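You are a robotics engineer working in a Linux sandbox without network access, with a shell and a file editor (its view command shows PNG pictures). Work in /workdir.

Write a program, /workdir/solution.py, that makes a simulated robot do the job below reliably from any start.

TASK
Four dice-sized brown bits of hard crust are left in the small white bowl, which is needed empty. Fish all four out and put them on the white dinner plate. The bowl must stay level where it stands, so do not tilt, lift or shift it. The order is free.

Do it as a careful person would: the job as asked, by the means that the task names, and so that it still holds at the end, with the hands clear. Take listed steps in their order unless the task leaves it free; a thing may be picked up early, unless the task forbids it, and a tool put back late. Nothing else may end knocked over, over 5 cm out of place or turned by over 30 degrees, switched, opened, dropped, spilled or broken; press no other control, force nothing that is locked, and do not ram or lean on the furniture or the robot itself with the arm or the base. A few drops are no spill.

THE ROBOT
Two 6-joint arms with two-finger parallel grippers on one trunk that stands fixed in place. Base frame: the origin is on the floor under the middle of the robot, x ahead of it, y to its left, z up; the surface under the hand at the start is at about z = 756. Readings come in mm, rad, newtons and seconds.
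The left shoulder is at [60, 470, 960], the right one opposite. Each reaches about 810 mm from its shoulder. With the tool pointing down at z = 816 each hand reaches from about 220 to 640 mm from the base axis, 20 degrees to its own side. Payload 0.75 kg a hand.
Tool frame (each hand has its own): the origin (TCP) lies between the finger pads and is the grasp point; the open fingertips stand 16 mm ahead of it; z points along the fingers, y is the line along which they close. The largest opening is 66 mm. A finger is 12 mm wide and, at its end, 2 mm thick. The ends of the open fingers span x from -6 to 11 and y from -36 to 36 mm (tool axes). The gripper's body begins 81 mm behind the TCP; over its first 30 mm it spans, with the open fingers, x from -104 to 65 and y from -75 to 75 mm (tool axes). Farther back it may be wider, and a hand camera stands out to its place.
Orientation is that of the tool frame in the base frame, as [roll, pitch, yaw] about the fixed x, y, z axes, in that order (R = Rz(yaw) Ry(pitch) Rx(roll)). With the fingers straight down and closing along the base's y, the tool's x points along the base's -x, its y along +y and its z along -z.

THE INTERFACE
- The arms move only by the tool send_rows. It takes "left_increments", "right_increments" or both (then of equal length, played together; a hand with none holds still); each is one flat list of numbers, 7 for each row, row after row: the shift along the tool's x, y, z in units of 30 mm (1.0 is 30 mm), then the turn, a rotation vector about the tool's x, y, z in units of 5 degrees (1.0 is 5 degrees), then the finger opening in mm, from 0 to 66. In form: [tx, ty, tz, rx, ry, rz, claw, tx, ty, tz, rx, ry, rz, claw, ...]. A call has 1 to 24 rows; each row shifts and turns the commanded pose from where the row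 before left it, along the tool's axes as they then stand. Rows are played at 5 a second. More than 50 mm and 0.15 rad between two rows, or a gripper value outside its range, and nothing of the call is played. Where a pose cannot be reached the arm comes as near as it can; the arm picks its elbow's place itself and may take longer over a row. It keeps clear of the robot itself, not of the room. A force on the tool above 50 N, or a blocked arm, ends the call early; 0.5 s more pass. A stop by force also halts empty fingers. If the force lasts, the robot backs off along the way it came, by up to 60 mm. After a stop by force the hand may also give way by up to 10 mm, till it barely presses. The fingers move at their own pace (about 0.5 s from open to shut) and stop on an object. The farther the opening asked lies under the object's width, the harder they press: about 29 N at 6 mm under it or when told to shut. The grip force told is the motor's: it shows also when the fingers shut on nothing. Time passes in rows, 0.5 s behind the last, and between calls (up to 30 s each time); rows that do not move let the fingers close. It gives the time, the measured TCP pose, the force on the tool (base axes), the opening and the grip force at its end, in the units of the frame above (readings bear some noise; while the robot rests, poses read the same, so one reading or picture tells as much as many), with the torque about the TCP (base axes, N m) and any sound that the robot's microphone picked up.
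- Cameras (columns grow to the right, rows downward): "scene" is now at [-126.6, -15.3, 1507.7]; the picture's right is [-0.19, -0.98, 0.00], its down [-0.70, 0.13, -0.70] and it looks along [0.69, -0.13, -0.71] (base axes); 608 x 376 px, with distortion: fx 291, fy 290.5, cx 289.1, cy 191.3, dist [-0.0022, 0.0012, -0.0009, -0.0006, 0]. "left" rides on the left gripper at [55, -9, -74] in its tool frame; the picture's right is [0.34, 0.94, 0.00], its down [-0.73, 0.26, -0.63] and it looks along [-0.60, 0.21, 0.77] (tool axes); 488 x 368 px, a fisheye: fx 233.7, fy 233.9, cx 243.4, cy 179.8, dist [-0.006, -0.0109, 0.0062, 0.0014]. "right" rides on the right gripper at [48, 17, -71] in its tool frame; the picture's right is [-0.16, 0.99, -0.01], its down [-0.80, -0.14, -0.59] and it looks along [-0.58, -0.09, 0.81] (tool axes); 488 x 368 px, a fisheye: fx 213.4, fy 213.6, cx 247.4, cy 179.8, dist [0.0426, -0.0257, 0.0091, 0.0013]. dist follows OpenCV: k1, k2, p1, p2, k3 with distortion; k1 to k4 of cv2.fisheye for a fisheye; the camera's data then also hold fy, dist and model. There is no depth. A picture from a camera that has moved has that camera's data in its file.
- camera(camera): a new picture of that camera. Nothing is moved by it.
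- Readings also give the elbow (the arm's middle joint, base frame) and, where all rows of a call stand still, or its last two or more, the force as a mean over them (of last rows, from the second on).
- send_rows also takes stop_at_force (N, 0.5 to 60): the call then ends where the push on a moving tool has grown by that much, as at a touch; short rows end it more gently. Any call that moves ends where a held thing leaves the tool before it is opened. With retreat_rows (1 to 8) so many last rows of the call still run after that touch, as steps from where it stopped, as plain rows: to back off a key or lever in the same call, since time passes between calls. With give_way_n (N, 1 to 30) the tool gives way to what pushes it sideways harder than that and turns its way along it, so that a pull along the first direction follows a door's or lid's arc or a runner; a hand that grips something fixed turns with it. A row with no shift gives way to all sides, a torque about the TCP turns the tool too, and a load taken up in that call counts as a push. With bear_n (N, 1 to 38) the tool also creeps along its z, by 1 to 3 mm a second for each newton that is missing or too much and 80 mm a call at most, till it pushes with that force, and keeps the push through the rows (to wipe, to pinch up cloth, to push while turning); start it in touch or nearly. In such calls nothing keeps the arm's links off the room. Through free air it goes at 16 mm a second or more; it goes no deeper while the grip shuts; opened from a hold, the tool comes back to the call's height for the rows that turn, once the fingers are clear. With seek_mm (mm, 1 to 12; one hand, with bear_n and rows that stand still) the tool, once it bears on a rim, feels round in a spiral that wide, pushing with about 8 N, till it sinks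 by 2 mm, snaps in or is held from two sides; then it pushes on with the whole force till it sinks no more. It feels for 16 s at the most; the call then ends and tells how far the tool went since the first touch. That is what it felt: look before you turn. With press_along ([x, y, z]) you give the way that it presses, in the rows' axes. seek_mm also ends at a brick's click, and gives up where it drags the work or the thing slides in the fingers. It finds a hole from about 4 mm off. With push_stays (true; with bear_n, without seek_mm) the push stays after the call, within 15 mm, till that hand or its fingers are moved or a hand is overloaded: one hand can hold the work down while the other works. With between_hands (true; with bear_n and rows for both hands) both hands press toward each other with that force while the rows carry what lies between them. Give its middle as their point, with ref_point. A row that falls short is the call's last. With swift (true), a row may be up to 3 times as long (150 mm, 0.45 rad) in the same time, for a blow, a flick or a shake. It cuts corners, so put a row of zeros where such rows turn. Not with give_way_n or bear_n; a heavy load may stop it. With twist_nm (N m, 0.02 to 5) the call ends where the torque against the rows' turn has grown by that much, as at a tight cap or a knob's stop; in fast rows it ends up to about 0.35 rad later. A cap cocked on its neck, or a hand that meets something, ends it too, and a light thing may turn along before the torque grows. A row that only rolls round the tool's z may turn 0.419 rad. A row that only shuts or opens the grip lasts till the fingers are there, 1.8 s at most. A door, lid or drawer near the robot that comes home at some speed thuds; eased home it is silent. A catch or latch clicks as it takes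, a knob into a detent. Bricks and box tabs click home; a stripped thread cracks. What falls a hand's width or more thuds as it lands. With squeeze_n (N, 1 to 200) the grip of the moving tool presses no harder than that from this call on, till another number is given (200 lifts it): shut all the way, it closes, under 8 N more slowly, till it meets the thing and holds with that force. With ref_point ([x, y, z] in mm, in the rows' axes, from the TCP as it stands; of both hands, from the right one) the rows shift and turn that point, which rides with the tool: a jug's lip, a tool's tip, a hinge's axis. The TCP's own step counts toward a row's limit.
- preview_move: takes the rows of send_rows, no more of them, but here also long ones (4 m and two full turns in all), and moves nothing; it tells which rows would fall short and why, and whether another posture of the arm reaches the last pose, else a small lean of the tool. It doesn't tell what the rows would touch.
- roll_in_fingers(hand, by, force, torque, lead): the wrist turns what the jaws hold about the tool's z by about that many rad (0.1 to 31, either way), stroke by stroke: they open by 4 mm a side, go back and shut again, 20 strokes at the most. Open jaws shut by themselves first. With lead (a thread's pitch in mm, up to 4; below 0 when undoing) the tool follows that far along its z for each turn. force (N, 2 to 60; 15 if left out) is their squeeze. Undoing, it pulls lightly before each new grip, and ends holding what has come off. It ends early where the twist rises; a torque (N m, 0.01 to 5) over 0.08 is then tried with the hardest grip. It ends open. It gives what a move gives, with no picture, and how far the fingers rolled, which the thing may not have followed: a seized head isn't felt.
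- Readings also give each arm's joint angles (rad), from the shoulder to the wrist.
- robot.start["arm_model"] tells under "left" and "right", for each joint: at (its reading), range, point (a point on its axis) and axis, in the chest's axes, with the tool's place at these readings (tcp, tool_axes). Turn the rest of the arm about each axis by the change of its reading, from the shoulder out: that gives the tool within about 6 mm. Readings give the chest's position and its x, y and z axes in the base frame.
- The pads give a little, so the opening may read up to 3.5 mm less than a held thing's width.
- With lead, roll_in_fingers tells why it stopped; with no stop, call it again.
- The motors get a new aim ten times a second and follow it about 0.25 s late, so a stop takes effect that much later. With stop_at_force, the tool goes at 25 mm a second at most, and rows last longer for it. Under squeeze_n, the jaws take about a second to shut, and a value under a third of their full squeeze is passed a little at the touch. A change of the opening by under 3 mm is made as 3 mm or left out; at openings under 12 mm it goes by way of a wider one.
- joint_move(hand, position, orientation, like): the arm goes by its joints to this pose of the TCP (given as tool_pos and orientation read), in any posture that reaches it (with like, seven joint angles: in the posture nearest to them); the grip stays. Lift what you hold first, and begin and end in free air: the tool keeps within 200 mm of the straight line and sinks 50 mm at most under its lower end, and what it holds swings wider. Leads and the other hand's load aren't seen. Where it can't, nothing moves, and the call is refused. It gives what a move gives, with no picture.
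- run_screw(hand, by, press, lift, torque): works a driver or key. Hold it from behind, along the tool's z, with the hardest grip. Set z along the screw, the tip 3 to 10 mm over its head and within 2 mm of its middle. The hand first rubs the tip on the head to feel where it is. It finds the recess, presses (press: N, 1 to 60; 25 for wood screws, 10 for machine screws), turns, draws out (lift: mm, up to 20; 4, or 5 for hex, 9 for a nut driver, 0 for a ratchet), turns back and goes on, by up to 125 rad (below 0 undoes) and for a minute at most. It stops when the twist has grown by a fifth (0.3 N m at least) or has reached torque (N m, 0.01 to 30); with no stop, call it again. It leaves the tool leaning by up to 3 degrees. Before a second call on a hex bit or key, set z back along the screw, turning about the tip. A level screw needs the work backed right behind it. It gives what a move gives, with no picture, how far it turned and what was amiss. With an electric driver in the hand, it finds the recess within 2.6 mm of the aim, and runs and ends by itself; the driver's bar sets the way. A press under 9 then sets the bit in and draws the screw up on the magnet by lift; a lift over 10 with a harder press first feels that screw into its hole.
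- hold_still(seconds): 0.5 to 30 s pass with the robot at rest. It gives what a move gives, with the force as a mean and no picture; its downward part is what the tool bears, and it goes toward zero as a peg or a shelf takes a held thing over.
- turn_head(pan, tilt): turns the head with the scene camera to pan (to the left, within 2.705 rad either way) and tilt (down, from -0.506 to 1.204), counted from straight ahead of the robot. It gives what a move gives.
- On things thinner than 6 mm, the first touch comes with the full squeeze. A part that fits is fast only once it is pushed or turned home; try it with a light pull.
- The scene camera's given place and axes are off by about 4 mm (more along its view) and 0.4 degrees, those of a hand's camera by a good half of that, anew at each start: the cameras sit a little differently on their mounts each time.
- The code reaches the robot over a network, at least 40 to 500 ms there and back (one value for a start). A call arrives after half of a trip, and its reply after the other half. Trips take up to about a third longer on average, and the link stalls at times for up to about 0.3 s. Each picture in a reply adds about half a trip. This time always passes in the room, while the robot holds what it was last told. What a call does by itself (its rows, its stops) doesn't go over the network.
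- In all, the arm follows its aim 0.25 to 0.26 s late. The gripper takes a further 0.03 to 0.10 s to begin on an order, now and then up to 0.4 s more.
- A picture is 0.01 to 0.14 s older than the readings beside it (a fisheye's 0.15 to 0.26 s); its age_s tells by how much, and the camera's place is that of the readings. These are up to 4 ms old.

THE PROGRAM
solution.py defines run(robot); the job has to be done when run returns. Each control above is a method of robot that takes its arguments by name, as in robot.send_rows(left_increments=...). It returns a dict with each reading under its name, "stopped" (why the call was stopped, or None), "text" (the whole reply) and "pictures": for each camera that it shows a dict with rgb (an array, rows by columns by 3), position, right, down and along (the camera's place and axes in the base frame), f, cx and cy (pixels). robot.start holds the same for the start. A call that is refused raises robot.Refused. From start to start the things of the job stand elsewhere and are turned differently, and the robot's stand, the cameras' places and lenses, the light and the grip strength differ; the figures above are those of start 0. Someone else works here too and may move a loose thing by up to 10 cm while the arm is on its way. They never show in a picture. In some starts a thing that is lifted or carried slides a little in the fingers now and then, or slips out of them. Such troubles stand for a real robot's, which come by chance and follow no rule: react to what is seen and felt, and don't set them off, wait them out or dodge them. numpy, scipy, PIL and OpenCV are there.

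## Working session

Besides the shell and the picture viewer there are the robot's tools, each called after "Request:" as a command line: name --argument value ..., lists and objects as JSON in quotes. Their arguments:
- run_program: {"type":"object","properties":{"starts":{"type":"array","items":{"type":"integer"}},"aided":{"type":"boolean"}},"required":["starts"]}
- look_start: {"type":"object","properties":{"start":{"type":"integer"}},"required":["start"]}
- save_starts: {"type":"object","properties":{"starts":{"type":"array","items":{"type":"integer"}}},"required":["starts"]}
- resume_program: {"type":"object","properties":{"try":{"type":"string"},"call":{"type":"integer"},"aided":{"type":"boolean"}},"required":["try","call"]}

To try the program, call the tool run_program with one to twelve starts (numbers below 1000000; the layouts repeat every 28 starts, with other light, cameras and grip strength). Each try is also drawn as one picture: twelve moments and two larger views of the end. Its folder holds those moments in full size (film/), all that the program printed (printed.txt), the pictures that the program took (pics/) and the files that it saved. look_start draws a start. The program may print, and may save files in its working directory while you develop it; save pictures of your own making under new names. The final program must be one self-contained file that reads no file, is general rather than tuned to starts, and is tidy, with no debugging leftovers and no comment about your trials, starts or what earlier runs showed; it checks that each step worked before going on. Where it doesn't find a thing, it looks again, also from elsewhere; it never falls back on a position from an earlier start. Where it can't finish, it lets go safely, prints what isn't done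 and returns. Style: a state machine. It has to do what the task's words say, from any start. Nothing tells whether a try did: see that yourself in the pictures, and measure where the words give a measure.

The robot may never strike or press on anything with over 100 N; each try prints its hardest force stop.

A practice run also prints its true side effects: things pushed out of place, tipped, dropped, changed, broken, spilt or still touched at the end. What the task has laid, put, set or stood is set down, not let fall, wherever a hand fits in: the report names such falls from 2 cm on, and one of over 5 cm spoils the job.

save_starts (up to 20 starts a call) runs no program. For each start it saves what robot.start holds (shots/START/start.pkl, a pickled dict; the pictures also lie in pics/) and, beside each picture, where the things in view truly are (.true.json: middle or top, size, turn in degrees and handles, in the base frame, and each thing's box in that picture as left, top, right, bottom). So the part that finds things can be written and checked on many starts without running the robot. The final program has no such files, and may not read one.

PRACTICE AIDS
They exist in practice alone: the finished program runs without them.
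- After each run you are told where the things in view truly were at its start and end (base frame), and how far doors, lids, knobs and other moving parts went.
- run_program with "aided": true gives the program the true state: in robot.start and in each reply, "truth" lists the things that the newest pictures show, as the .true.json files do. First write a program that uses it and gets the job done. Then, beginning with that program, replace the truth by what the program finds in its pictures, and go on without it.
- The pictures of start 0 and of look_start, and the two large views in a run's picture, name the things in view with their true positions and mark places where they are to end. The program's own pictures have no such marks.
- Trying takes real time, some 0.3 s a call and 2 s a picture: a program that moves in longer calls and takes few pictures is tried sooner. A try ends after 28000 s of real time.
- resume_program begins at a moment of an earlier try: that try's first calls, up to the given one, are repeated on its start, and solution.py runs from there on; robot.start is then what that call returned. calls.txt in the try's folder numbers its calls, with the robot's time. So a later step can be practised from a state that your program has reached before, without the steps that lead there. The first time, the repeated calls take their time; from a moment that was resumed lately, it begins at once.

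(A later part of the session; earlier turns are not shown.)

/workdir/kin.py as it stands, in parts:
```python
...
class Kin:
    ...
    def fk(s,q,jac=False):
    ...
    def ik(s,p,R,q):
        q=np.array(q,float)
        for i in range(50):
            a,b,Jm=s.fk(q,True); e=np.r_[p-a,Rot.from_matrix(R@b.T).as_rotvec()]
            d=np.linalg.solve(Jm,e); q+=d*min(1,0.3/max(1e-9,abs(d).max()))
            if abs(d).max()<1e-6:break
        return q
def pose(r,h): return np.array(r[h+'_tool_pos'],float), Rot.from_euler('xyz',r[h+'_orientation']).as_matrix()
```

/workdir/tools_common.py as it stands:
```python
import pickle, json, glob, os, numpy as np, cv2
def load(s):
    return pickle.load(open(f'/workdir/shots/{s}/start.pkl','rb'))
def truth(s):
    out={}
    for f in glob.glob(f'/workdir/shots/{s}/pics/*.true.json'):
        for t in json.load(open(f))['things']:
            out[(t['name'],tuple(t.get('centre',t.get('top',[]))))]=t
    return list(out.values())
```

View /workdir/pics/a.png

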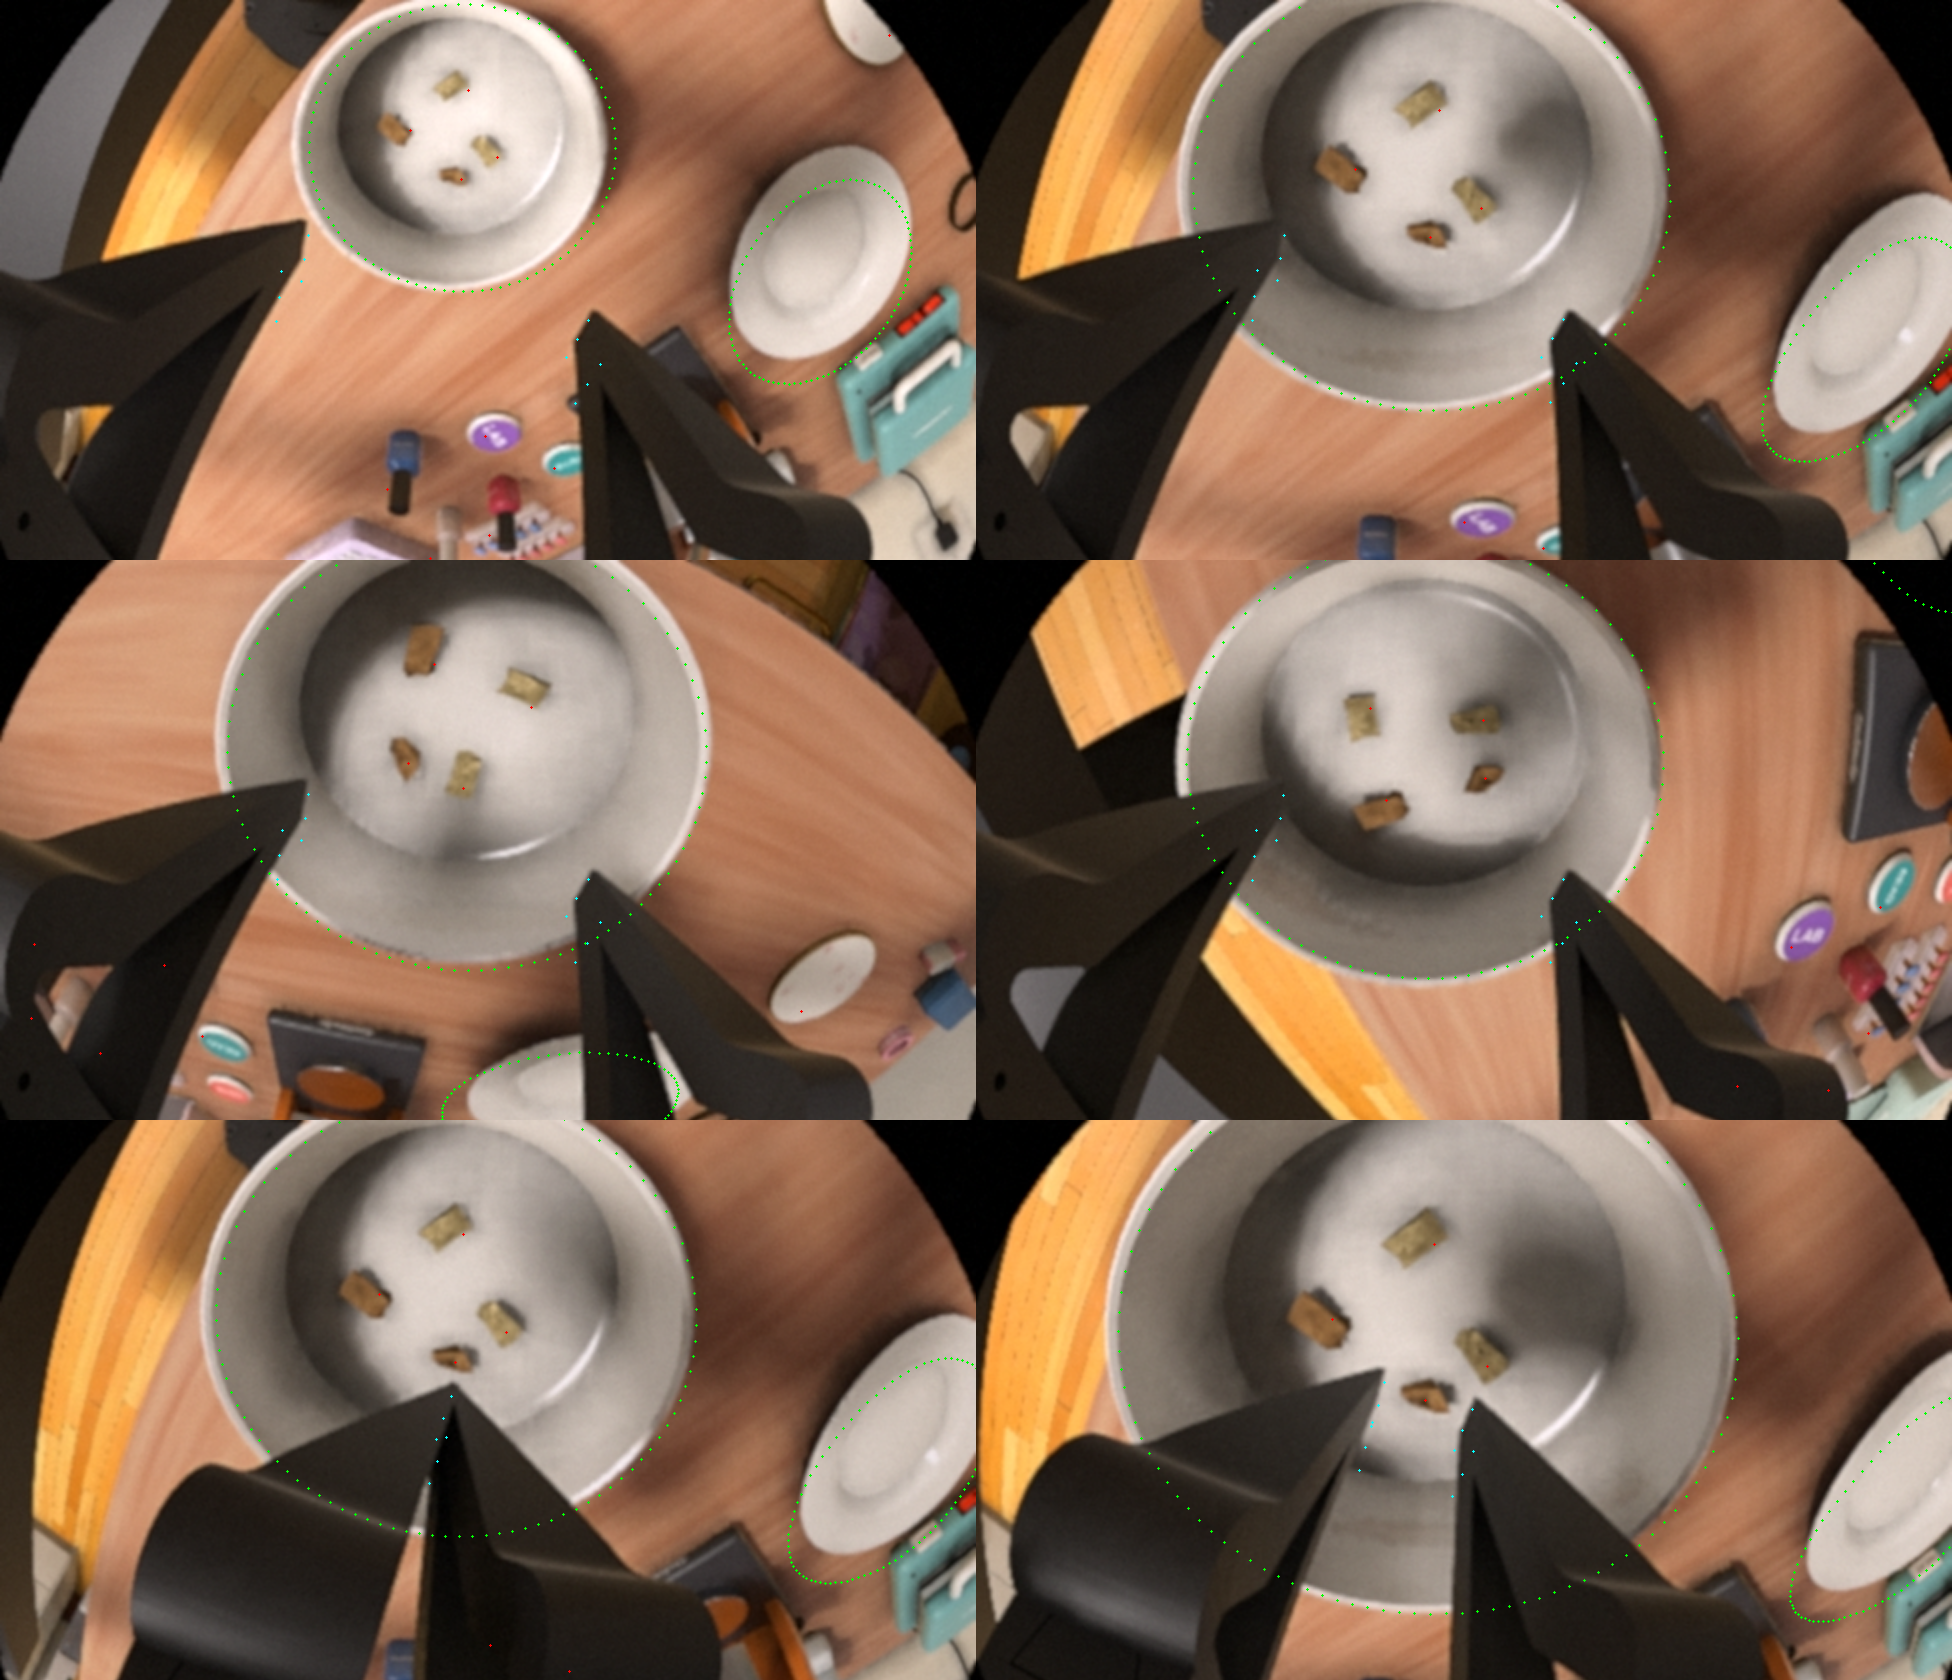

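```bash
cd /workdir; cat > explib.py <<'E'
import pickle
LOG=[]
def down(yaw): return Rot.from_euler('z',yaw,degrees=True).as_matrix()@np.diag([-1.,1,-1])
class Arm:
    def __init__(s,robot,h):
        s.robot=robot; s.h=h; s.K=Kin(robot.start,h); s.claw=66; s.read(robot.start); s.aim=s.q.copy()
        s.lo=np.array([-3.5,-2,-17,-3,-4,-2.5])/1000; s.hi=np.array([3.5,36,0,3,9,2.5])/1000
        s.sh=np.array([60,470 if h=='left' else -470])
    def read(s,r):
        s.r=r; s.p,s.R=pose(r,s.h); s.q=s.K.ik(s.p,s.R,np.array(r[s.h+'_joint angles'])[J])
    def go(s,p,R,claw=None,step=25,turn=0.12,hold=0,tag='',quiet=False,learn=True,**kw):
        if claw is not None: s.claw=claw
        p=np.array(p,float); rv=Rot.from_matrix(s.R.T@R).as_rotvec()
        n=int(max(1,np.ceil(np.linalg.norm(p-s.p)/step),np.ceil(np.linalg.norm(rv)/turn)))
        q=s.q; off=s.q-s.aim; aims=[]; sg=np.zeros(6); q0=q; ext=q.copy(); run=np.zeros(6)
        for i in range(1,n+1):
            qn=s.K.ik(s.p+(p-s.p)*i/n,s.R@Rot.from_rotvec(rv*i/n).as_matrix(),q)
            d=qn-ext; mv=np.abs(d)>0.0012
            run=np.where(mv,np.where(np.sign(d)==sg,run,0)+np.abs(d),run)
            sg=np.where(mv,np.sign(d),sg); ext=np.where(mv,qn,ext)
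            off=np.where(sg>0,s.lo,np.where(sg<0,s.hi,off))
            if i==1: aims.append(q-off)
            aims.append(qn-off); q=qn
        rows=[]; a,A=s.K.fk(s.aim)
        for t in aims:
            b,B=s.K.fk(t); w=Rot.from_matrix(A.T@B).as_rotvec(); m=int(max(np.ceil(np.linalg.norm(b-a)/48),np.ceil(np.linalg.norm(w)/.145),1))
            for j in range(m):
                rows.append(list(A.T@(b-a)/m/30)+list(np.degrees(w/m)/5)+[s.claw]); A=A@Rot.from_rotvec(w/m).as_matrix()
            a,A=b,B
        rows+=[[0]*6+[s.claw]]*hold
        for i in range(0,len(rows),24):
            r=s.robot.send_rows(**{s.h+'_increments':[float(v) for row in rows[i:i+24] for v in row]},**kw)
        s.aim=aims[-1]; s.read(r); e=s.q-s.aim
        if learn and not r['stopped']:
            g=np.where(run>0.004,0.6,0.3)
            s.lo=np.where(sg>0,s.lo+g*(e-s.lo),s.lo); s.hi=np.where(sg<0,s.hi+g*(e-s.hi),s.hi)
        if not quiet: print(tag,'t',r['clock'],p.round(1),'err',(s.p-p).round(1),'run',(sg*run*1000).round(0),'lag',(e*1000).round(1),'F',r[s.h+'_force'],r[s.h+'_opening'],r['stopped'])
        LOG.append(dict(tag=tag,h=s.h,p=p,R=R,aim=s.aim,q=s.q,run=sg*run,r=r))
        return r
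    def pic(s,tag,c=None):
        r=s.robot.camera(camera=c or s.h); LOG.append(dict(tag=tag,h=s.h,pic=r['pictures'][c or s.h],truth=r.get('truth'),r=s.r)); return r
def find(T,n): return [t for t in T if n in t['name']]
np.set_printoptions(suppress=True,linewidth=200)
E
cat > exp2.py <<'E'
def run(robot):
    T=robot.start['truth']; B=find(T,'bowl')[0]; b=np.array(B['centre']); floor=find(T,'crumb')[0]['foot_top_z'][0]
    a=Arm(robot,'left'); o=Arm(robot,'right')
    try:
        r=robot.preview_move(left_increments=[0,0,1,0,0,0,66]); print(r['text'],list(r))
        o.go([300,-350,1060],down(0))
        yaw=np.degrees(np.arctan2(b[1]-470,b[0]-60)); u=np.array([np.cos(np.radians(yaw)),np.sin(np.radians(yaw))])
        a.go([*(a.sh+u*420),1000],down(yaw))
        for rad in (380,450,520,580):
            for z in (940,870,900,960):
                a.go([*(a.sh+u*rad),z],down(yaw),tag=f'r{rad}')
        R=down(yaw)
        a.go([b[0],b[1],880],R,claw=24)
        z=floor+16+14
        for k in range(2): a.go([b[0],b[1],z],R,step=10,tag='in')
        a.pic('in')
        for ang in (90,270,0,180,45,225,135,315,90):
            d=R@np.array([np.cos(np.radians(ang)),np.sin(np.radians(ang)),0])
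            c=np.array([b[0],b[1],z]); L=58 if ang%180==0 else 46
            a.go(c+d*L,R,step=6,tag=f'push{ang}')
            r=a.pic(f'push{ang}'); nb=np.array(find(r['truth'],'bowl')[0]['centre'])
            print('   ang',ang,'bowl moved',nb-b,'tcp-bowl along',(a.p-nb)@d, 'tip above floor',a.p[2]-16-floor); b=nb
            a.go([b[0],b[1],z],R,step=10,tag='back')
        a.go([b[0],b[1],880],R)
        t=np.array([b[0]+30,b[1]+150,880]); a.go(t,R); t[2]=756+16+14; a.go(t,R,step=10)
        for i in range(16):
            r=robot.send_rows(left_increments=[0,0,2/30,0,0,0,24]+[0,0,0,0,0,0,24]*3); print(i,r['left_tool_pos'],r['left_mean force'],r['left_joint angles'])
            if i%3==0: a.r=r; a.pic('touch')
        for i in range(12):
            r=robot.send_rows(left_increments=[0,0,-5/30,0,0,0,24]+[0,0,0,0,0,0,24]*3); print('up',i,r['left_tool_pos'],r['left_mean force'],r['left_joint angles'])
        r=robot.send_rows(left_increments=[0,0,25/30,0,0,0,24]); print(r['left_tool_pos'],r['left_force'])
        r=robot.send_rows(left_increments=[0,0,3/30,0,0,0,24]*15,stop_at_force=4); print(r['text'],r['stopped'])
        r=robot.preview_move(left_increments=[0,0,0,0,0,0,24]); print(r['text'],list(r))
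        r=robot.send_rows(left_increments=[0,0,0,0,0,0,24]*3); print(r['left_tool_pos'],r['left_force'])
        r=robot.send_rows(left_increments=[0,0,-1,0,0,0,24]*3); print(r['left_tool_pos'],r['left_force'])
        r=robot.send_rows(left_increments=[0,0,.5,0,0,0,24]*4); print(r['left_tool_pos'],r['left_force'])
    finally:
        pickle.dump(LOG,open('log.pkl','wb'))
E
cat kin.py explib.py exp2.py > solution.py
```

```text
(no output)
```

Request:
run_program --starts '[0]' --aided true

```text
start 0: the program ran to its end; ended at 131 s after 93 calls; force stops 0; side effects: none; picture: runs/004_start0/film.png
truly, at the start (base frame, mm): crumb of crust middle [342.0, -6.0, 764.0], turned -128.0 degrees; dinner plate middle [557.0, 164.0, 768.0], turned 92.0 degrees; crumb of crust middle [345.0, 18.0, 765.0], turned 178.0 degrees; crumb of crust middle [301.0, -8.0, 764.0], turned -178.0 degrees; crumb of crust middle [305.0, 31.0, 764.0], turned -99.0 degrees; small bowl middle [323.0, 13.0, 787.0], turned 81.0 degrees; nail polish cap middle [476.0, -203.0, 813.0], turned -133.0 degrees; badge press lever middle [571.0, -17.0, 873.0], turned to -0.0 degrees (shut 0.0, open 21.0); nail polish bottle middle [476.0, -203.0, 779.0], turned -133.0 degrees; badge blank middle [520.0, -137.0, 761.0], turned -16.0 degrees; gel polish cap middle [585.0, -186.0, 813.0], turned -80.0 degrees; gel polish bottle middle [585.0, -186.0, 779.0], turned -80.0 degrees; top coat cap middle [586.0, -264.0, 813.0], turned -53.0 degrees; badge blank middle [597.0, -117.0, 761.0], turned -106.0 degrees; blank coaster middle [413.0, 299.0, 759.0], turned 113.0 degrees; badge press middle [614.0, -17.0, 826.0], turned -90.0 degrees
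truly, at the end (base frame, mm): dinner plate middle [557.0, 164.0, 768.0], turned 92.0 degrees; crumb of crust middle [363.0, 38.0, 765.0], turned 168.0 degrees; crumb of crust middle [340.0, 63.0, 764.0], turned -114.0 degrees; small bowl middle [351.0, 40.0, 787.0], turned 66.0 degrees; blank coaster middle [413.0, 299.0, 759.0], turned 113.0 degrees; eraser middle [352.0, 422.0, 767.0], turned -60.0 degrees; crumpled paper middle [286.0, 471.0, 779.0], turned 130.0 degrees; desk top drawer middle [493.0, 318.0, 585.0], slid to 0.0 (shut 0.0, open 447.0); badge press lever middle [571.0, -17.0, 873.0], turned to -0.0 degrees (shut 0.0, open 21.0); gold bangle middle [633.0, 353.0, 761.0], turned -90.0 degrees; glue stick middle [552.0, 453.0, 794.0], turned -90.0 degrees; whiteboard eraser middle [392.0, 512.0, 771.0], turned -100.0 degrees; tape roll middle [472.0, 513.0, 764.0], turned -90.0 degrees; heat press start button middle [702.0, 179.0, 773.0], slid to -0.0 (shut 0.0, open 2.0); nail polish cap middle [476.0, -203.0, 813.0], turned -133.0 degrees; badge press middle [614.0, -17.0, 826.0], turned -90.0 degrees
truly, parts that move: badge press lever turns from 0 (shut) to 21 (open) degrees: -0 at the start, -0 to -0 on the way, -0 at the end; label maker z key slides from 0 (shut) to 2 (open) mm: -0 at the start, -0 to -0 on the way, -0 at the end; label maker x key slides from 0 (shut) to 2 (open) mm: -0 at the start, -0 to -0 on the way, -0 at the end; label maker c key slides from 0 (shut) to 2 (open) mm: -0 at the start, -0 to -0 on the way, -0 at the end; label maker v key slides from 0 (shut) to 2 (open) mm: -0 at the start, -0 to -0 on the way, -0 at the end; label maker b key slides from 0 (shut) to 2 (open) mm: -0 at the start, -0 to -0 on the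 way, -0 at the end; label maker a key slides from 0 (shut) to 2 (open) mm: -0 at the start, -0 to -0 on the way, -0 at the end; label maker s key slides from 0 (shut) to 2 (open) mm: -0 at the start, -0 to -0 on the way, -0 at the end
0, 772.5] [-5.1, 5.5, 34.74] [0.714, 0.524, 0.0, 1.859, 0.003, 0.78, -0.344]
up 1 [364.4, 204.9, 772.6] [1.6, 0.06, 21.62] [0.714, 0.524, 0.0, 1.859, 0.005, 0.78, -0.344]
up 2 [364.2, 204.9, 772.7] [1.6, -1.55, 12.44] [0.714, 0.524, 0.0, 1.859, 0.005, 0.78, -0.344]
up 3 [363.9, 204.9, 772.8] [0.26, -1.38, 3.05] [0.716, 0.524, 0.0, 1.859, 0.007, 0.782, -0.339]
up 4 [361.7, 206.9, 772.9] [0.32, -0.09, -2.33] [0.716, 0.524, 0.0, 1.859, 0.007, 0.798, -0.335]
up 5 [359.4, 208.7, 773.2] [1.1, -1.38, -6.21] [0.716, 0.524, 0.0, 1.859, 0.005, 0.812, -0.335]
up 6 [358.2, 209.8, 774.8] [2.55, -2.38, -8.97] [0.716, 0.518, 0.0, 1.859, 0.005, 0.824, -0.335]
up 7 [358.0, 210.1, 779.3] [0.93, -0.53, -9.44] [0.716, 0.508, 0.0, 1.859, 0.005, 0.838, -0.335]
up 8 [357.6, 210.2, 783.2] [-1.12, 0.89, -9.45] [0.716, 0.501, 0.0, 1.857, 0.005, 0.852, -0.335]
up 9 [357.7, 210.2, 789.0] [-1.1, 0.81, -9.51] [0.716, 0.487, 0.0, 1.855, 0.005, 0.866, -0.335]
up 10 [357.6, 210.4, 793.8] [-0.13, -0.03, -9.63] [0.716, 0.475, 0.0, 1.854, 0.005, 0.878, -0.335]
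up 11 [357.9, 209.9, 798.5] [-0.96, 0.26, -9.34] [0.716, 0.468, 0.0, 1.848, 0.005, 0.892, -0.335]
[364.3, 204.7, 791.8] [2.9, -1.8, 5.2]
clock: 127.3
left_tool_pos: [363.3, 205.5, 785.0]
left_orientation: [-3.128, -0.028, 2.096]
left_force: [4.9, -2.5, -4.0]
left_ft_torque: [-0.28, -0.24, 0.07]
left_opening: 24.2
left_grip_force: 0.0
left_joint angles: [0.716, 0.496, 0.0, 1.855, 0.005, 0.822, -0.335]
left_elbow: [207.1, 342.2, 1196.0]
right_tool_pos: [296.1, -352.6, 1062.2]
right_orientation: [3.128, 0.007, 3.138]
right_force: [-0.8, 1.4, -0.8]
right_ft_torque: [0.02, -0.27, -0.01]
right_opening: 65.9
right_grip_force: 0.1
right_joint angles: [0.454, -0.323, 0.0, 1.899, 0.009, 1.553, 0.457]
right_elbow: [25.0, -487.1, 1262.9]
left joints allow a turn about the tool's z of: [2.618, -3.316]
chest position: [-0.0, 0.0, 959.8]
chest axes: [[1.0, 0.0, 0.0], [0.0, 1.0, 0.0], [0.0, 0.0, 1.0]]
head pan, tilt: [-0.187, 0.792]
stopped in row 3 (left hand): the force on the tool changed by as much as was asked; the commanded pose now lies on the row's line, as far along as the tool got stopped in row 3 (left hand): the force on the tool changed by as much as was asked; the commanded pose now lies on the row's line, as far along as the tool got
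every row is in reach ['stopped', 'text', 'every row is in reach', 'truth', 'pictures']
[361.9, 207.2, 785.0] [1.4, 0.1, -4.0]
[360.5, 207.9, 865.5] [-0.7, 0.1, -8.8]
[364.9, 204.3, 825.4] [1.7, -2.0, 5.6]
```

```bash
cd /workdir; d=$(ls -d runs/* | tail -1); echo $d; cut -c1-250 $d/printed.txt
```

```text
runs/004_start0
every row is in reach ['stopped', 'text', 'every row is in reach', 'truth', 'pictures']
 t 3.1 [ 300. -350. 1060.] err [-3.4 -1.6  2.2] run [-454. -653.  600.    0.   83. -455.] lag [-1.7 14.6 -5.3  7.3 -7.9 -1.2] F [11.4, 7.4, 5.4] 65.9 None
 t 5.8 [ 269.5  106.  1000. ] err [-1.4  2.2  1.9] run [ 178.  114.  118.    0. -243. -871.] lag [ -1.5 -13.   -7.9  -3.6   8.9   9.9] F [0.7, -1.2, 6.1] 65.9 None
r380 t 7.2 [249.5 140.6 940. ] err [ 0.2 -0.1  4.6] run [  -1.  -67.  306.    4. -237.   -7.] lag [ 5.2 22.7 -9.9 -6.8  6.6  6.1] F [7.4, -14.9, 0.7] 65.9 None
r380 t 8.7 [249.5 140.6 870. ] err [-0.   0.3  1.1] run [  -2.  120.  109.    4. -215.    0.] lag [  4.6 -15.1  -5.   -6.    1.5   1.7] F [0.6, -2.0, 6.2] 65.9 None
r380 t 9.9 [249.5 140.6 900. ] err [-0.2  2.   1. ] run [  0. -45. -47.   2.  98.   4.] lag [ 2.3 20.1  7.7 -4.  -5.7 -2.2] F [-1.2, -1.4, -9.1] 65.9 None
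r380 t 11.4 [249.5 140.6 960. ] err [-0.3  0.3 -0.8] run [   2.  -69. -119.    0.  190.    0.] lag [ -2.2  21.6   9.6  -3.4 -10.4   2.8] F [1.4, 1.2, -8.2] 65.9 None
r450 t 12.8 [284.5  80.  940. ] err [-1.   1.1 -1.6] run [   0.  243. -284.    0.   43.   -5.] lag [ -1.9 -12.5  13.2  -2.8  -8.8   4.6] F [-7.4, 13.3, -2.1] 65.9 None
r450 t 14.3 [284.5  80.  870. ] err [-1.5 -0.1 -1.2] run [   0.   85.  108.    0. -198.    2.] lag [  0.8 -10.3  -6.5  -2.1   5.   -2. ] F [1.2, -1.7, 5.7] 65.9 None
r450 t 15.5 [284.5  80.  900. ] err [ 0.9 -0.4 -1.2] run [ -3. -44. -42.   0.  82.   0.] lag [ 3.  30.6  1.8 -2.8 -0.7  2.1] F [-0.7, -0.4, -8.2] 65.9 None
r450 t 16.9 [284.5  80.  960. ] err [ 0.1  1.  -0.8] run [   0.  -68. -106.    0.  167.   -4.] lag [ 1.4 26.4  9.4 -2.2 -5.  -2.5] F [-0.6, -0.8, -8.0] 65.9 None
r520 t 18.4 [319.4  19.3 940. ] err [-0.7  2.9 -0.9] run [   2.  273. -384.    0.  109.    8.] lag [ -4.2 -16.9  20.8  -1.6  -4.8  -9.1] F [-9.9, 18.6, -4.7] 65.9 None
r520 t 19.8 [319.4  19.3 870. ] err [-0.3  2.1 -2. ] run [   1.   62.  125.    0. -194.    7.] lag [ -3.8 -12.9  -2.9  -3.3   8.   -1.9] F [2.7, -2.9, 5.4] 65.9 None
r520 t 21.1 [319.4  19.3 900. ] err [-0.6 -1.2 -0.5] run [  0. -32. -53.   2.  76.  -5.] lag [-0.3 30.2 11.2 -8.2 -3.7  6.9] F [0.4, 0.4, -8.3] 65.9 None
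r520 t 22.5 [319.4  19.3 960. ] err [ 1.2 -0.6  1.7] run [  -2.  -36. -140.    4.  176.   -6.] lag [ 3.  31.9  2.  -7.2  1.8 -0.4] F [-0.4, -1.4, -8.0] 65.9 None
r580 t 24.1 [349.3 -32.7 940. ] err [-0.3  3.2 -5.9] run [   0.  457. -785.    2.  330.    5.] lag [  0.5 -47.8  94.   -5.7 -41.9  -3. ] F [-5.2, 10.2, -0.5] 65.9 None
r580 t 25.0 [349.3 -32.7 870. ] err [-0.1  2.8 64.1] run [   2.    3.  354.    0. -295.    0.] lag [  -5.6   32.1 -349.3   -5.1  294.3   -2.3] F [2.9, -2.9, 3.7] 65.9 None
r580 t 25.8 [349.3 -32.7 900. ] err [-0.3  3.2 41.9] run [   2.  -64.  240.    0. -185.    0.] lag [  -6.4  138.3 -566.5   -4.4  430.6   -1.7] F [-5.5, 8.3, 1.4] 65.9 None
r580 t 27.5 [349.3 -32.7 960. ] err [-47.4  84.4 -30.4] run [  3. -27.   0.   0.  23.   0.] lag [  -7.4   41.6 -274.6   -2.4  255.4   -0.3] F [14.8, -27.5, 1.0] 65.9 None
 t 29.3 [323.  13. 880.] err [-30.   56.6 -17.5] run [   2. -304.  651.   -1. -865.   -1.] lag [ -8.6 -91.2 -86.   -1.2 210.9  -2.1] F [9.4, -17.1, -3.2] 24.2 None
in t 32.6 [323.  13. 791.] err [ 33.7 -55.9  96.8] run [   3.  276. -250.    4.  -90.    3.] lag [  -9.7 -104.7  -83.5   -2.4  198.4   -3.4] F [-10.1, 18.1, 0.8] 24.2 None
in t 36.0 [323.  13. 791.] err [-29.4  57.2  -6.3] run [  3.  90. 142.  -2.  60.   0.] lag [ -11.4 -171.    10.8   -4.8  147.4   -2.6] F [3.1, -5.0, 3.5] 24.2 None
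push90 t 39.6 [362.9  35.9 791. ] err [-0.7  8.4  5. ] run [ -83.  109. -246.    6.    4.  -88.] lag [  -4.3 -155.6    5.1   -5.4  150.7    5.8] F [-6.8, 8.9, 3.4] 24.2 None
   ang 90 bowl moved [ 6. 26.  0.] tcp-bowl along 31.418761704337307 tip above floor 19.0
back t 41.4 [329.  39. 791.] err [ 5.1 -4.6 28.3] run [ 59. -44. 105.   0. -72.  46.] lag [ -12.7 -105.3  -42.1   -4.1  179.3   -3. ] F [11.4, -17.4, -4.3] 24.2 None
push270 t 44.3 [289.1  16.1 791. ] err [1.  3.4 4.6] run [ 95.  77. -43.  -2.  44.  90.] lag [ -14.4 -163.5    9.9   -4.5  144.9   -2.3] F [-7.4, 16.0, 3.0] 24.2 None
   ang 270 bowl moved [-10.  -3.   0.] tcp-bowl along 33.278325750086964 tip above floor 18.600000000000023
back t 46.1 [319.  36. 791.] err [ -6.8  10.4 -11.2] run [-67.   8.   2.   4.  -6. -71.] lag [   0.6 -166.1    5.2   -7.3  154.1    7.5] F [4.1, -13.0, 5.9] 24.2 None
push0 t 48.6 [290.1  86.3 791. ] err [ 4.6 -0.8 23.9] run [  -3. -152.  249.    1. -108.   -6.] lag [  -7.6 -129.   -37.8   -7.7  195.8    2.2] F [9.7, -15.0, -4.7] 24.2 None
   ang 0 bowl moved [ 8. 20.  0.] tcp-bowl along 41.67926904131875 tip above floor 37.89999999999998
back t 50.6 [327.  56. 791.] err [-1.1  3.6  0.9] run [ -25.  177. -239.    0.   90.  -29.] lag [  -5.9 -172.5   19.5   -3.6  142.8    6. ] F [-10.1, 13.7, 2.0] 24.2 None
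push180 t 53.7 [355.9   5.7 791. ] err [ -1.3   2.8 -10. ] run [   8.  206. -400.   -3.  191.    3.] lag [ -13.1 -160.3   32.9   -3.5  120.8   -0.9] F [-10.9, 19.7, 2.8] 24.2 None
   ang 180 bowl moved [ 12. -20.   0.] tcp-bowl along 31.616002561816128 tip above floor 4.0
back t 55.5 [339.  36. 791.] err [-0.2  0.3 -4.1] run [  -4. -132.  224.    1.  -96.   -6.] lag [  -4.  -107.1  -23.2   -8.1  161.5    4.2] F [10.6, -19.1, -5.3] 24.2 None
push45 t 57.9 [351.   80.4 791. ] err [-0.6  1.3  4.8] run [-71. -90. 160.   1. -61. -69.] lag [  -5.8 -126.3  -11.6   -4.9  161.8    0.8] F [10.6, -16.1, -6.2] 24.2 None
   ang 45 bowl moved [ 1. 14.  0.] tcp-bowl along 33.31410185729106 tip above floor 18.799999999999955
back t 59.7 [340.  50. 791.] err [ 1.7 -1.2  3.5] run [  55.   74. -124.   -1.   61.   57.] lag [ -13.1 -163.9   12.2   -6.2  143.    -4.1] F [-10.0, 16.0, 3.6] 24.2 None
push225 t 62.2 [328.    5.6 791. ] err [-0.9  2.1 -3.7] run [  65.  105. -192.    3.   87.   67.] lag [ -12.2 -164.4   32.1  -10.5  125.6   -2.8] F [-8.9, 18.3, 3.1] 24.2 None
   ang 225 bowl moved [ -8. -15.   0.] tcp-bowl along 27.63470836550198 tip above floor 10.299999999999955
back t 63.8 [332.  35. 791.] err [-0.5  1.7 -4.1] run [-36. -78. 139.   4. -63. -36.] lag [  -6.  -115.6   -9.1   -8.3  154.9    4.8] F [11.2, -18.8, -5.7] 24.2 None
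push135 t 66.2 [376.4  23.  791. ] err [-0.7 -1.5 -3.1] run [ -56.  119. -248.    0.  128.  -60.] lag [  -3.4 -151.7   12.9   -7.   136.5    8.6] F [-13.4, 18.5, 2.9] 24.2 None
   ang 135 bowl moved [18. -4.  0.] tcp-bowl along 27.286568920291003 tip above floor 10.899999999999977
back t 67.9 [350.  31. 791.] err [-0.4 -0.5 -2.8] run [ 30. -91. 168.  -1. -82.  27.] lag [ -12.  -109.2  -17.3   -1.7  159.1    1.9] F [12.6, -18.0, -5.3] 24.2 None
push315 t 70.3 [305.6  43.  791. ] err [ 1.  -0.1  4. ] run [  61. -113.  210.   -1. -100.   57.] lag [ -11.3 -120.3  -15.8  -10.6  163.3    3. ] F [11.4, -17.0, -5.5] 24.2 None
   ang 315 bowl moved [-11.   3.   0.] tcp-bowl along 33.59974785817678 tip above floor 18.0
back t 72.1 [339.  34. 791.] err [1.6 0.2 3.4] run [ -48.   85. -150.    8.   69.  -50.] lag [  -7.  -160.3   12.4   -8.3  143.4   -1.7] F [-9.4, 15.8, 1.9] 24.2 None
push90 t 74.6 [378.9  56.9 791. ] err [-0.2 -1.9  1.1] run [-86.  17. -21.   0.   4. -80.] lag [  -3.8 -158.5   10.    -7.1  140.2    1.2] F [-12.7, 15.3, 2.4] 24.2 None
   ang 90 bowl moved [12.  5.  0.] tcp-bowl along 31.988863644319306 tip above floor 15.100000000000023
back t 76.4 [351.  39. 791.] err [ 0.5  0.7 -4.5] run [61. -5. 16. -1. -5. 64.] lag [ -13.5 -111.5   -9.6   -4.4  148.1   -2.4] F [13.0, -18.0, -6.0] 24.2 None
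 t 78.0 [351.  39. 880.] err [  8.1 -14.   -1. ] run [   1. -131.  -91.    0.  224.    4.] lag [-11.  -52.9 -95.   -3.4 181.1  -1.2] F [0.8, 0.0, -7.8] 24.2 None
 t 80.3 [381. 189. 880.] err [ 14.9 -14.   31.7] run [-260. -362.  622.   -1. -255. -257.] lag [  -5.5  -84.8 -115.8    1.2  222.2   -3.7] F [12.9, -12.5, -0.8] 24.2 None
 t 83.7 [381. 189. 786.] err [-16.8  15.2   1.9] run [   0.  184.  178.   -6. -320.    5.] lag [  -8.3 -206.6    8.9    2.1  180.9   -6.4] F [1.4, -0.8, 4.5] 24.2 None
0 [363.0, 205.2, 784.6] [-1.97, 0.66, 5.43] [0.716, 0.496, 0.0, 1.855, 0.005, 0.82, -0.335]
1 [363.1, 205.3, 783.1] [-1.59, -0.17, 5.72] [0.716, 0.499, 0.0, 1.855, 0.005, 0.815, -0.335]
2 [363.5, 205.3, 780.9] [-2.45, 1.22, 5.33] [0.716, 0.504, 0.0, 1.855, 0.005, 0.81, -0.335]
3 [364.0, 204.7, 779.2] [-0.13, -1.24, 5.67] [0.716, 0.51, 0.0, 1.855, 0.005, 0.801, -0.335]
4 [364.3, 204.4, 778.2] [2.02, -2.16, 5.72] [0.716, 0.511, 0.0, 1.857, 0.005, 0.798, -0.335]
5 [363.8, 205.2, 775.1] [-1.76, 0.34, 5.35] [0.716, 0.518, 0.0, 1.857, 0.005, 0.794, -0.335]
6 [363.7, 205.0, 773.7] [0.39, -0.16, 5.5] [0.716, 0.522, 0.0, 1.857, 0.005, 0.789, -0.335]
7 [364.0, 204.7, 772.7] [0.41, -0.87, 7.49] [0.716, 0.524, 0.0, 1.857, 0.005, 0.787, -0.335]
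8 [364.2, 204.7, 772.7] [-1.21, 0.14, 10.68] [0.716, 0.525, 0.0, 1.857, 0.005, 0.785, -0.337]
9 [364.3, 204.7, 772.6] [-1.94, 1.26, 15.13] [0.716, 0.525, 0.0, 1.857, 0.005, 0.785, -0.339]
10 [364.5, 204.8, 772.5] [0.46, 0.03, 20.8] [0.716, 0.525, 0.0, 1.857, 0.005, 0.784, -0.339]
11 [364.4, 204.9, 772.6] [-1.29, 1.42, 25.53] [0.714, 0.525, 0.0, 1.857, 0.005, 0.784, -0.34]
12 [364.6, 204.9, 772.5] [-2.85, 3.29, 29.32] [0.714, 0.525, 0.0, 1.857, 0.005, 0.782, -0.34]
13 [364.7, 205.0, 772.5] [-4.55, 4.06, 33.62] [0.714, 0.525, 0.0, 1.857, 0.005, 0.782, -0.342]
14 [364.8, 205.0, 772.5] [-4.45, 5.37, 38.51] [0.714, 0.525, 0.0, 1.859, 0.003, 0.78, -0.342]
15 [364.9, 205.0, 772.4] [-5.32, 7.34, 42.61] [0.714, 0.525, 0.0, 1.859, 0.003, 0.78, -0.344]
up 0 [364.8, 205.0, 772.5] [-5.1, 5.5, 34.74] [0.714, 0.524, 0.0, 1.859, 0.003, 0.78, -0.344]
up 1 [364.4, 204.9, 772.6] [1.6, 0.06, 21.62] [0.714, 0.524, 0.0, 1.859, 0.005, 0.78, -0.344]
up 2 [364.2, 204.9, 772.7] [1.6, -1.55, 12.44] [0.714, 0.524, 0.0, 1.859, 0.005, 0.78, -0.344]
up 3 [363.9, 204.9, 772.8] [0.26, -1.38, 3.05] [0.716, 0.524, 0.0, 1.859, 0.007, 0.782, -0.339]
up 4 [361.7, 206.9, 772.9] [0.32, -0.09, -2.33] [0.716, 0.524, 0.0, 1.859, 0.007, 0.798, -0.335]
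up 5 [359.4, 208.7, 773.2] [1.1, -1.38, -6.21] [0.716, 0.524, 0.0, 1.859, 0.005, 0.812, -0.335]
up 6 [358.2, 209.8, 774.8] [2.55, -2.38, -8.97] [0.716, 0.518, 0.0, 1.859, 0.005, 0.824, -0.335]
up 7 [358.0, 210.1, 779.3] [0.93, -0.53, -9.44] [0.716, 0.508, 0.0, 1.859, 0.005, 0.838, -0.335]
up 8 [357.6, 210.2, 783.2] [-1.12, 0.89, -9.45] [0.716, 0.501, 0.0, 1.857, 0.005, 0.852, -0.335]
up 9 [357.7, 210.2, 789.0] [-1.1, 0.81, -9.51] [0.716, 0.487, 0.0, 1.855, 0.005, 0.866, -0.335]
up 10 [357.6, 210.4, 793.8] [-0.13, -0.03, -9.63] [0.716, 0.475, 0.0, 1.854, 0.005, 0.878, -0.335]
up 11 [357.9, 209.9, 798.5] [-0.96, 0.26, -9.34] [0.716, 0.468, 0.0, 1.848, 0.005, 0.892, -0.335]
[364.3, 204.7, 791.8] [2.9, -1.8, 5.2]
clock: 127.3
left_tool_pos: [363.3, 205.5, 785.0]
left_orientation: [-3.128, -0.028, 2.096]
left_force: [4.9, -2.5, -4.0]
left_ft_torque: [-0.28, -0.24, 0.07]
left_opening: 24.2
left_grip_force: 0.0
left_joint angles: [0.716, 0.496, 0.0, 1.855, 0.005, 0.822, -0.335]
left_elbow: [207.1, 342.2, 1196.0]
right_tool_pos: [296.1, -352.6, 1062.2]
right_orientation: [3.128, 0.007, 3.138]
right_force: [-0.8, 1.4, -0.8]
right_ft_torque: [0.02, -0.27, -0.01]
right_opening: 65.9
right_grip_force: 0.1
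right_joint angles: [0.454, -0.323, 0.0, 1.899, 0.009, 1.553, 0.457]
right_elbow: [25.0, -487.1, 1262.9]
left joints allow a turn about the tool's z of: [2.618, -3.316]
chest position: [-0.0, 0.0, 959.8]
chest axes: [[1.0, 0.0, 0.0], [0.0, 1.0, 0.0], [0.0, 0.0, 1.0]]
head pan, tilt: [-0.187, 0.792]
stopped in row 3 (left hand): the force on the tool changed by as much as was asked; the commanded pose now lies on the row's line, as far along as the tool got stopped in row 3 (left hand): the force on the tool changed by as much as was asked; the 
every row is in reach ['stopped', 'text', 'every row is in reach', 'truth', 'pictures']
[361.9, 207.2, 785.0] [1.4, 0.1, -4.0]
[360.5, 207.9, 865.5] [-0.7, 0.1, -8.8]
[364.9, 204.3, 825.4] [1.7, -2.0, 5.6]
```

```bash
cd /workdir; python3 -c "
from tools_common import *; from kin import *
np.set_printoptions(precision=3,suppress=True,linewidth=200)
L=pickle.load(open('runs/004_start0/log.pkl','rb'))
base=set(L[1]['r'])
K=Kin(load(0),'left')
for e in L[:20]:
    r=e['r']
    print(e['tag'],e['aim'],e['q'],{k:r[k] for k in r if k not in base}, r['left_tool_pos'], r['left_orientation'],r['left_force'])
print(L[15]['r']['text'])
"; sed -n 1,25p runs/004_start0/calls.txt
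```

```text
 [ 0.46  -0.336  1.902  0.     1.561  0.46 ] [ 0.458 -0.321  1.897  0.008  1.553  0.459] {"right joints allow a turn about the tool's z of": [2.618, -3.491]} [309.2, 174.8, 1081.7] [3.131, -0.005, -3.141] [-2.6, 4.0, -3.1]
 [ 1.052  0.219  1.505  0.     1.428 -0.003] [ 1.051  0.206  1.497 -0.004  1.437  0.007] {} [268.1, 108.2, 1001.9] [3.138, 0.002, 2.098] [0.7, -1.2, 6.1]
r380 [ 1.045  0.103  1.815  0.003  1.191 -0.008] [ 1.05   0.126  1.805 -0.004  1.197 -0.002] {} [249.7, 140.5, 944.6] [3.138, 0.014, 2.089] [7.4, -14.9, 0.7]
r380 [ 1.045  0.254  1.925  0.004  0.975 -0.007] [ 1.049  0.239  1.92  -0.002  0.976 -0.005] {} [249.5, 140.9, 871.1] [3.14, 0.007, 2.087] [0.6, -2.0, 6.2]
r380 [1.044 0.166 1.873 0.005 1.079 0.002] [ 1.046  0.186  1.881  0.001  1.073 -0.   ] {} [249.3, 142.6, 901.0] [-3.141, 0.002, 2.096] [-1.2, -1.4, -9.1]
r380 [1.051 0.094 1.758 0.004 1.268 0.001] [1.049 0.116 1.767 0.001 1.258 0.004] {} [249.2, 140.9, 959.2] [-3.141, 0.002, 2.098] [1.4, 1.2, -8.2]
r450 [ 1.051  0.371  1.475  0.003  1.309 -0.007] [ 1.049  0.358  1.489  0.001  1.3   -0.003] {} [283.5, 81.1, 938.4] [-3.141, -0.005, 2.091] [-7.4, 13.3, -2.1]
r450 [1.05  0.456 1.604 0.003 1.099 0.002] [ 1.051  0.445  1.597  0.001  1.104 -0.   ] {} [283.0, 79.9, 868.8] [-3.141, -0.004, 2.091] [1.2, -1.7, 5.7]
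r450 [1.044 0.379 1.544 0.002 1.194 0.001] [ 1.047  0.41   1.546 -0.001  1.193  0.003] {} [285.4, 79.6, 898.8] [3.141, -0.007, 2.098] [-0.7, -0.4, -8.2]
r450 [ 1.046  0.315  1.434  0.003  1.365 -0.006] [ 1.047  0.341  1.444  0.001  1.36  -0.008] {} [284.6, 81.0, 959.2] [-3.141, -0.002, 2.087] [-0.6, -0.8, -8.0]
r520 [1.051 0.626 1.051 0.002 1.473 0.001] [ 1.047  0.609  1.072  0.001  1.468 -0.008] {} [318.7, 22.2, 939.1] [-3.141, -0.007, 2.088] [-9.9, 18.6, -4.7]
r520 [1.051 0.686 1.204 0.002 1.269 0.006] [ 1.048  0.673  1.201 -0.002  1.277  0.004] {} [319.1, 21.4, 868.0] [3.14, -0.009, 2.098] [2.7, -2.9, 5.4]
r520 [ 1.052  0.614  1.132  0.005  1.358 -0.001] [ 1.052  0.645  1.143 -0.004  1.355  0.006] {} [318.8, 18.1, 899.5] [3.138, 0.0, 2.095] [0.4, 0.4, -8.3]
r520 [ 1.045  0.579  0.99   0.006  1.535 -0.005] [ 1.048  0.611  0.992 -0.002  1.537 -0.006] {} [320.6, 18.7, 961.7] [3.14, 0.002, 2.089] [-0.4, -1.4, -8.0]
r580 [1.046 1.082 0.201 0.006 1.867 0.003] [ 1.046  1.034  0.295  0.     1.826 -0.   ] {} [349.0, -29.5, 934.1] [3.142, -0.012, 2.096] [-5.2, 10.2, -0.5]
r580 [1.052 0.997 0.653 0.006 1.524 0.002] [ 1.046  1.03   0.304  0.001  1.818 -0.   ] {'left hand out of reach, approached as far as the arm can': 'row 1 (row 1: the arm is stretched; short by 17.0 mm and 0.035 rad)'} [349.2, -29.9, 934.1] [-3.141, -0.009, 2.096] [2.9, -2.9, 3.7]
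r580 [1.052 0.935 0.755 0.005 1.453 0.002] [ 1.046  1.073  0.189  0.001  1.884 -0.   ] {'left hand out of reach, approached as far as the arm can': 'row 1 (row 1: the arm is stretched; short by 36.0 mm and 0.017 rad)'} [349.0, -29.5, 941.9] [-3.141, -0.004, 2.096] [-5.5, 8.3, 1.4]
r580 [1.053 0.951 0.755 0.004 1.933 0.001] [1.046 0.993 0.481 0.002 2.188 0.001] {'left hand out of reach, approached as far as the arm can': 'row 5 (row 5: joint 5 at its end (1 is at the shoulder); short by 8.0 mm and 0.0 rad)'} [301.9, 51.7, 929.6] [-3.14, -0.519, 2.096] [14.8, -27.5, 1.0]
 [ 1.054  0.625  1.556 -0.003  0.993 -0.002] [ 1.045  0.534  1.47  -0.004  1.203 -0.004] {} [293.0, 69.6, 862.5] [3.138, -0.065, 2.091] [9.4, -17.1, -3.2]
in [1.055 0.824 1.161 0.006 0.854 0.003] [ 1.045  0.719  1.077  0.004  1.053 -0.001] {} [356.7, -42.9, 887.8] [-3.138, 0.293, 2.098] [-10.1, 18.1, 0.8]
clock: 25.0
left_tool_pos: [349.2, -29.9, 934.1]
left_orientation: [-3.141, -0.009, 2.096]
left_force: [2.9, -2.9, 3.7]
left_ft_torque: [0.29, 0.21, -0.07]
left_opening: 65.9
left_grip_force: 0.1
left_joint angles: [1.045, 1.031, 0.0, 0.302, 0.0, 1.819, 0.0]
left_elbow: [203.9, 221.1, 1063.1]
left hand out of reach, approached as far as the arm can: row 1 (row 1: the arm is stretched; short by 17.0 mm and 0.035 rad)
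right_tool_pos: [296.4, -352.5, 1062.3]
right_orientation: [3.128, 0.009, 3.138]
right_force: [12.3, 7.5, 5.7]
right_ft_torque: [0.06, -0.38, -0.06]
right_opening: 65.9
right_grip_force: 0.0
right_joint angles: [0.454, -0.323, 0.0, 1.897, 0.009, 1.553, 0.457]
right_elbow: [25.0, -487.1, 1262.9]
left joints allow a turn about the tool's z of: [2.967, -2.967]
chest position: [-0.0, 0.0, 959.9]
chest axes: [[1.0, 0.0, 0.0], [0.0, 1.0, 0.0], [0.0, 0.0, 1.0]]
head pan, tilt: [-0.187, 0.792]
1 0.1 s preview_move
2 3.1 s send_rows
3 5.8 s send_rows
4 7.2 s send_rows
5 8.7 s send_rows
6 9.9 s send_rows
7 11.4 s send_rows
8 12.8 s send_rows
9 14.3 s send_rows
10 15.5 s send_rows
11 16.9 s send_rows
12 18.4 s send_rows
13 19.8 s send_rows
14 21.1 s send_rows
15 22.5 s send_rows
16 24.1 s send_rows
17 25.0 s send_rows
18 25.8 s send_rows
19 27.5 s send_rows
20 29.3 s send_rows
21 32.6 s send_rows
22 36.0 s send_rows
23 36.1 s camera
24 39.6 s send_rows
25 39.7 s camera
```

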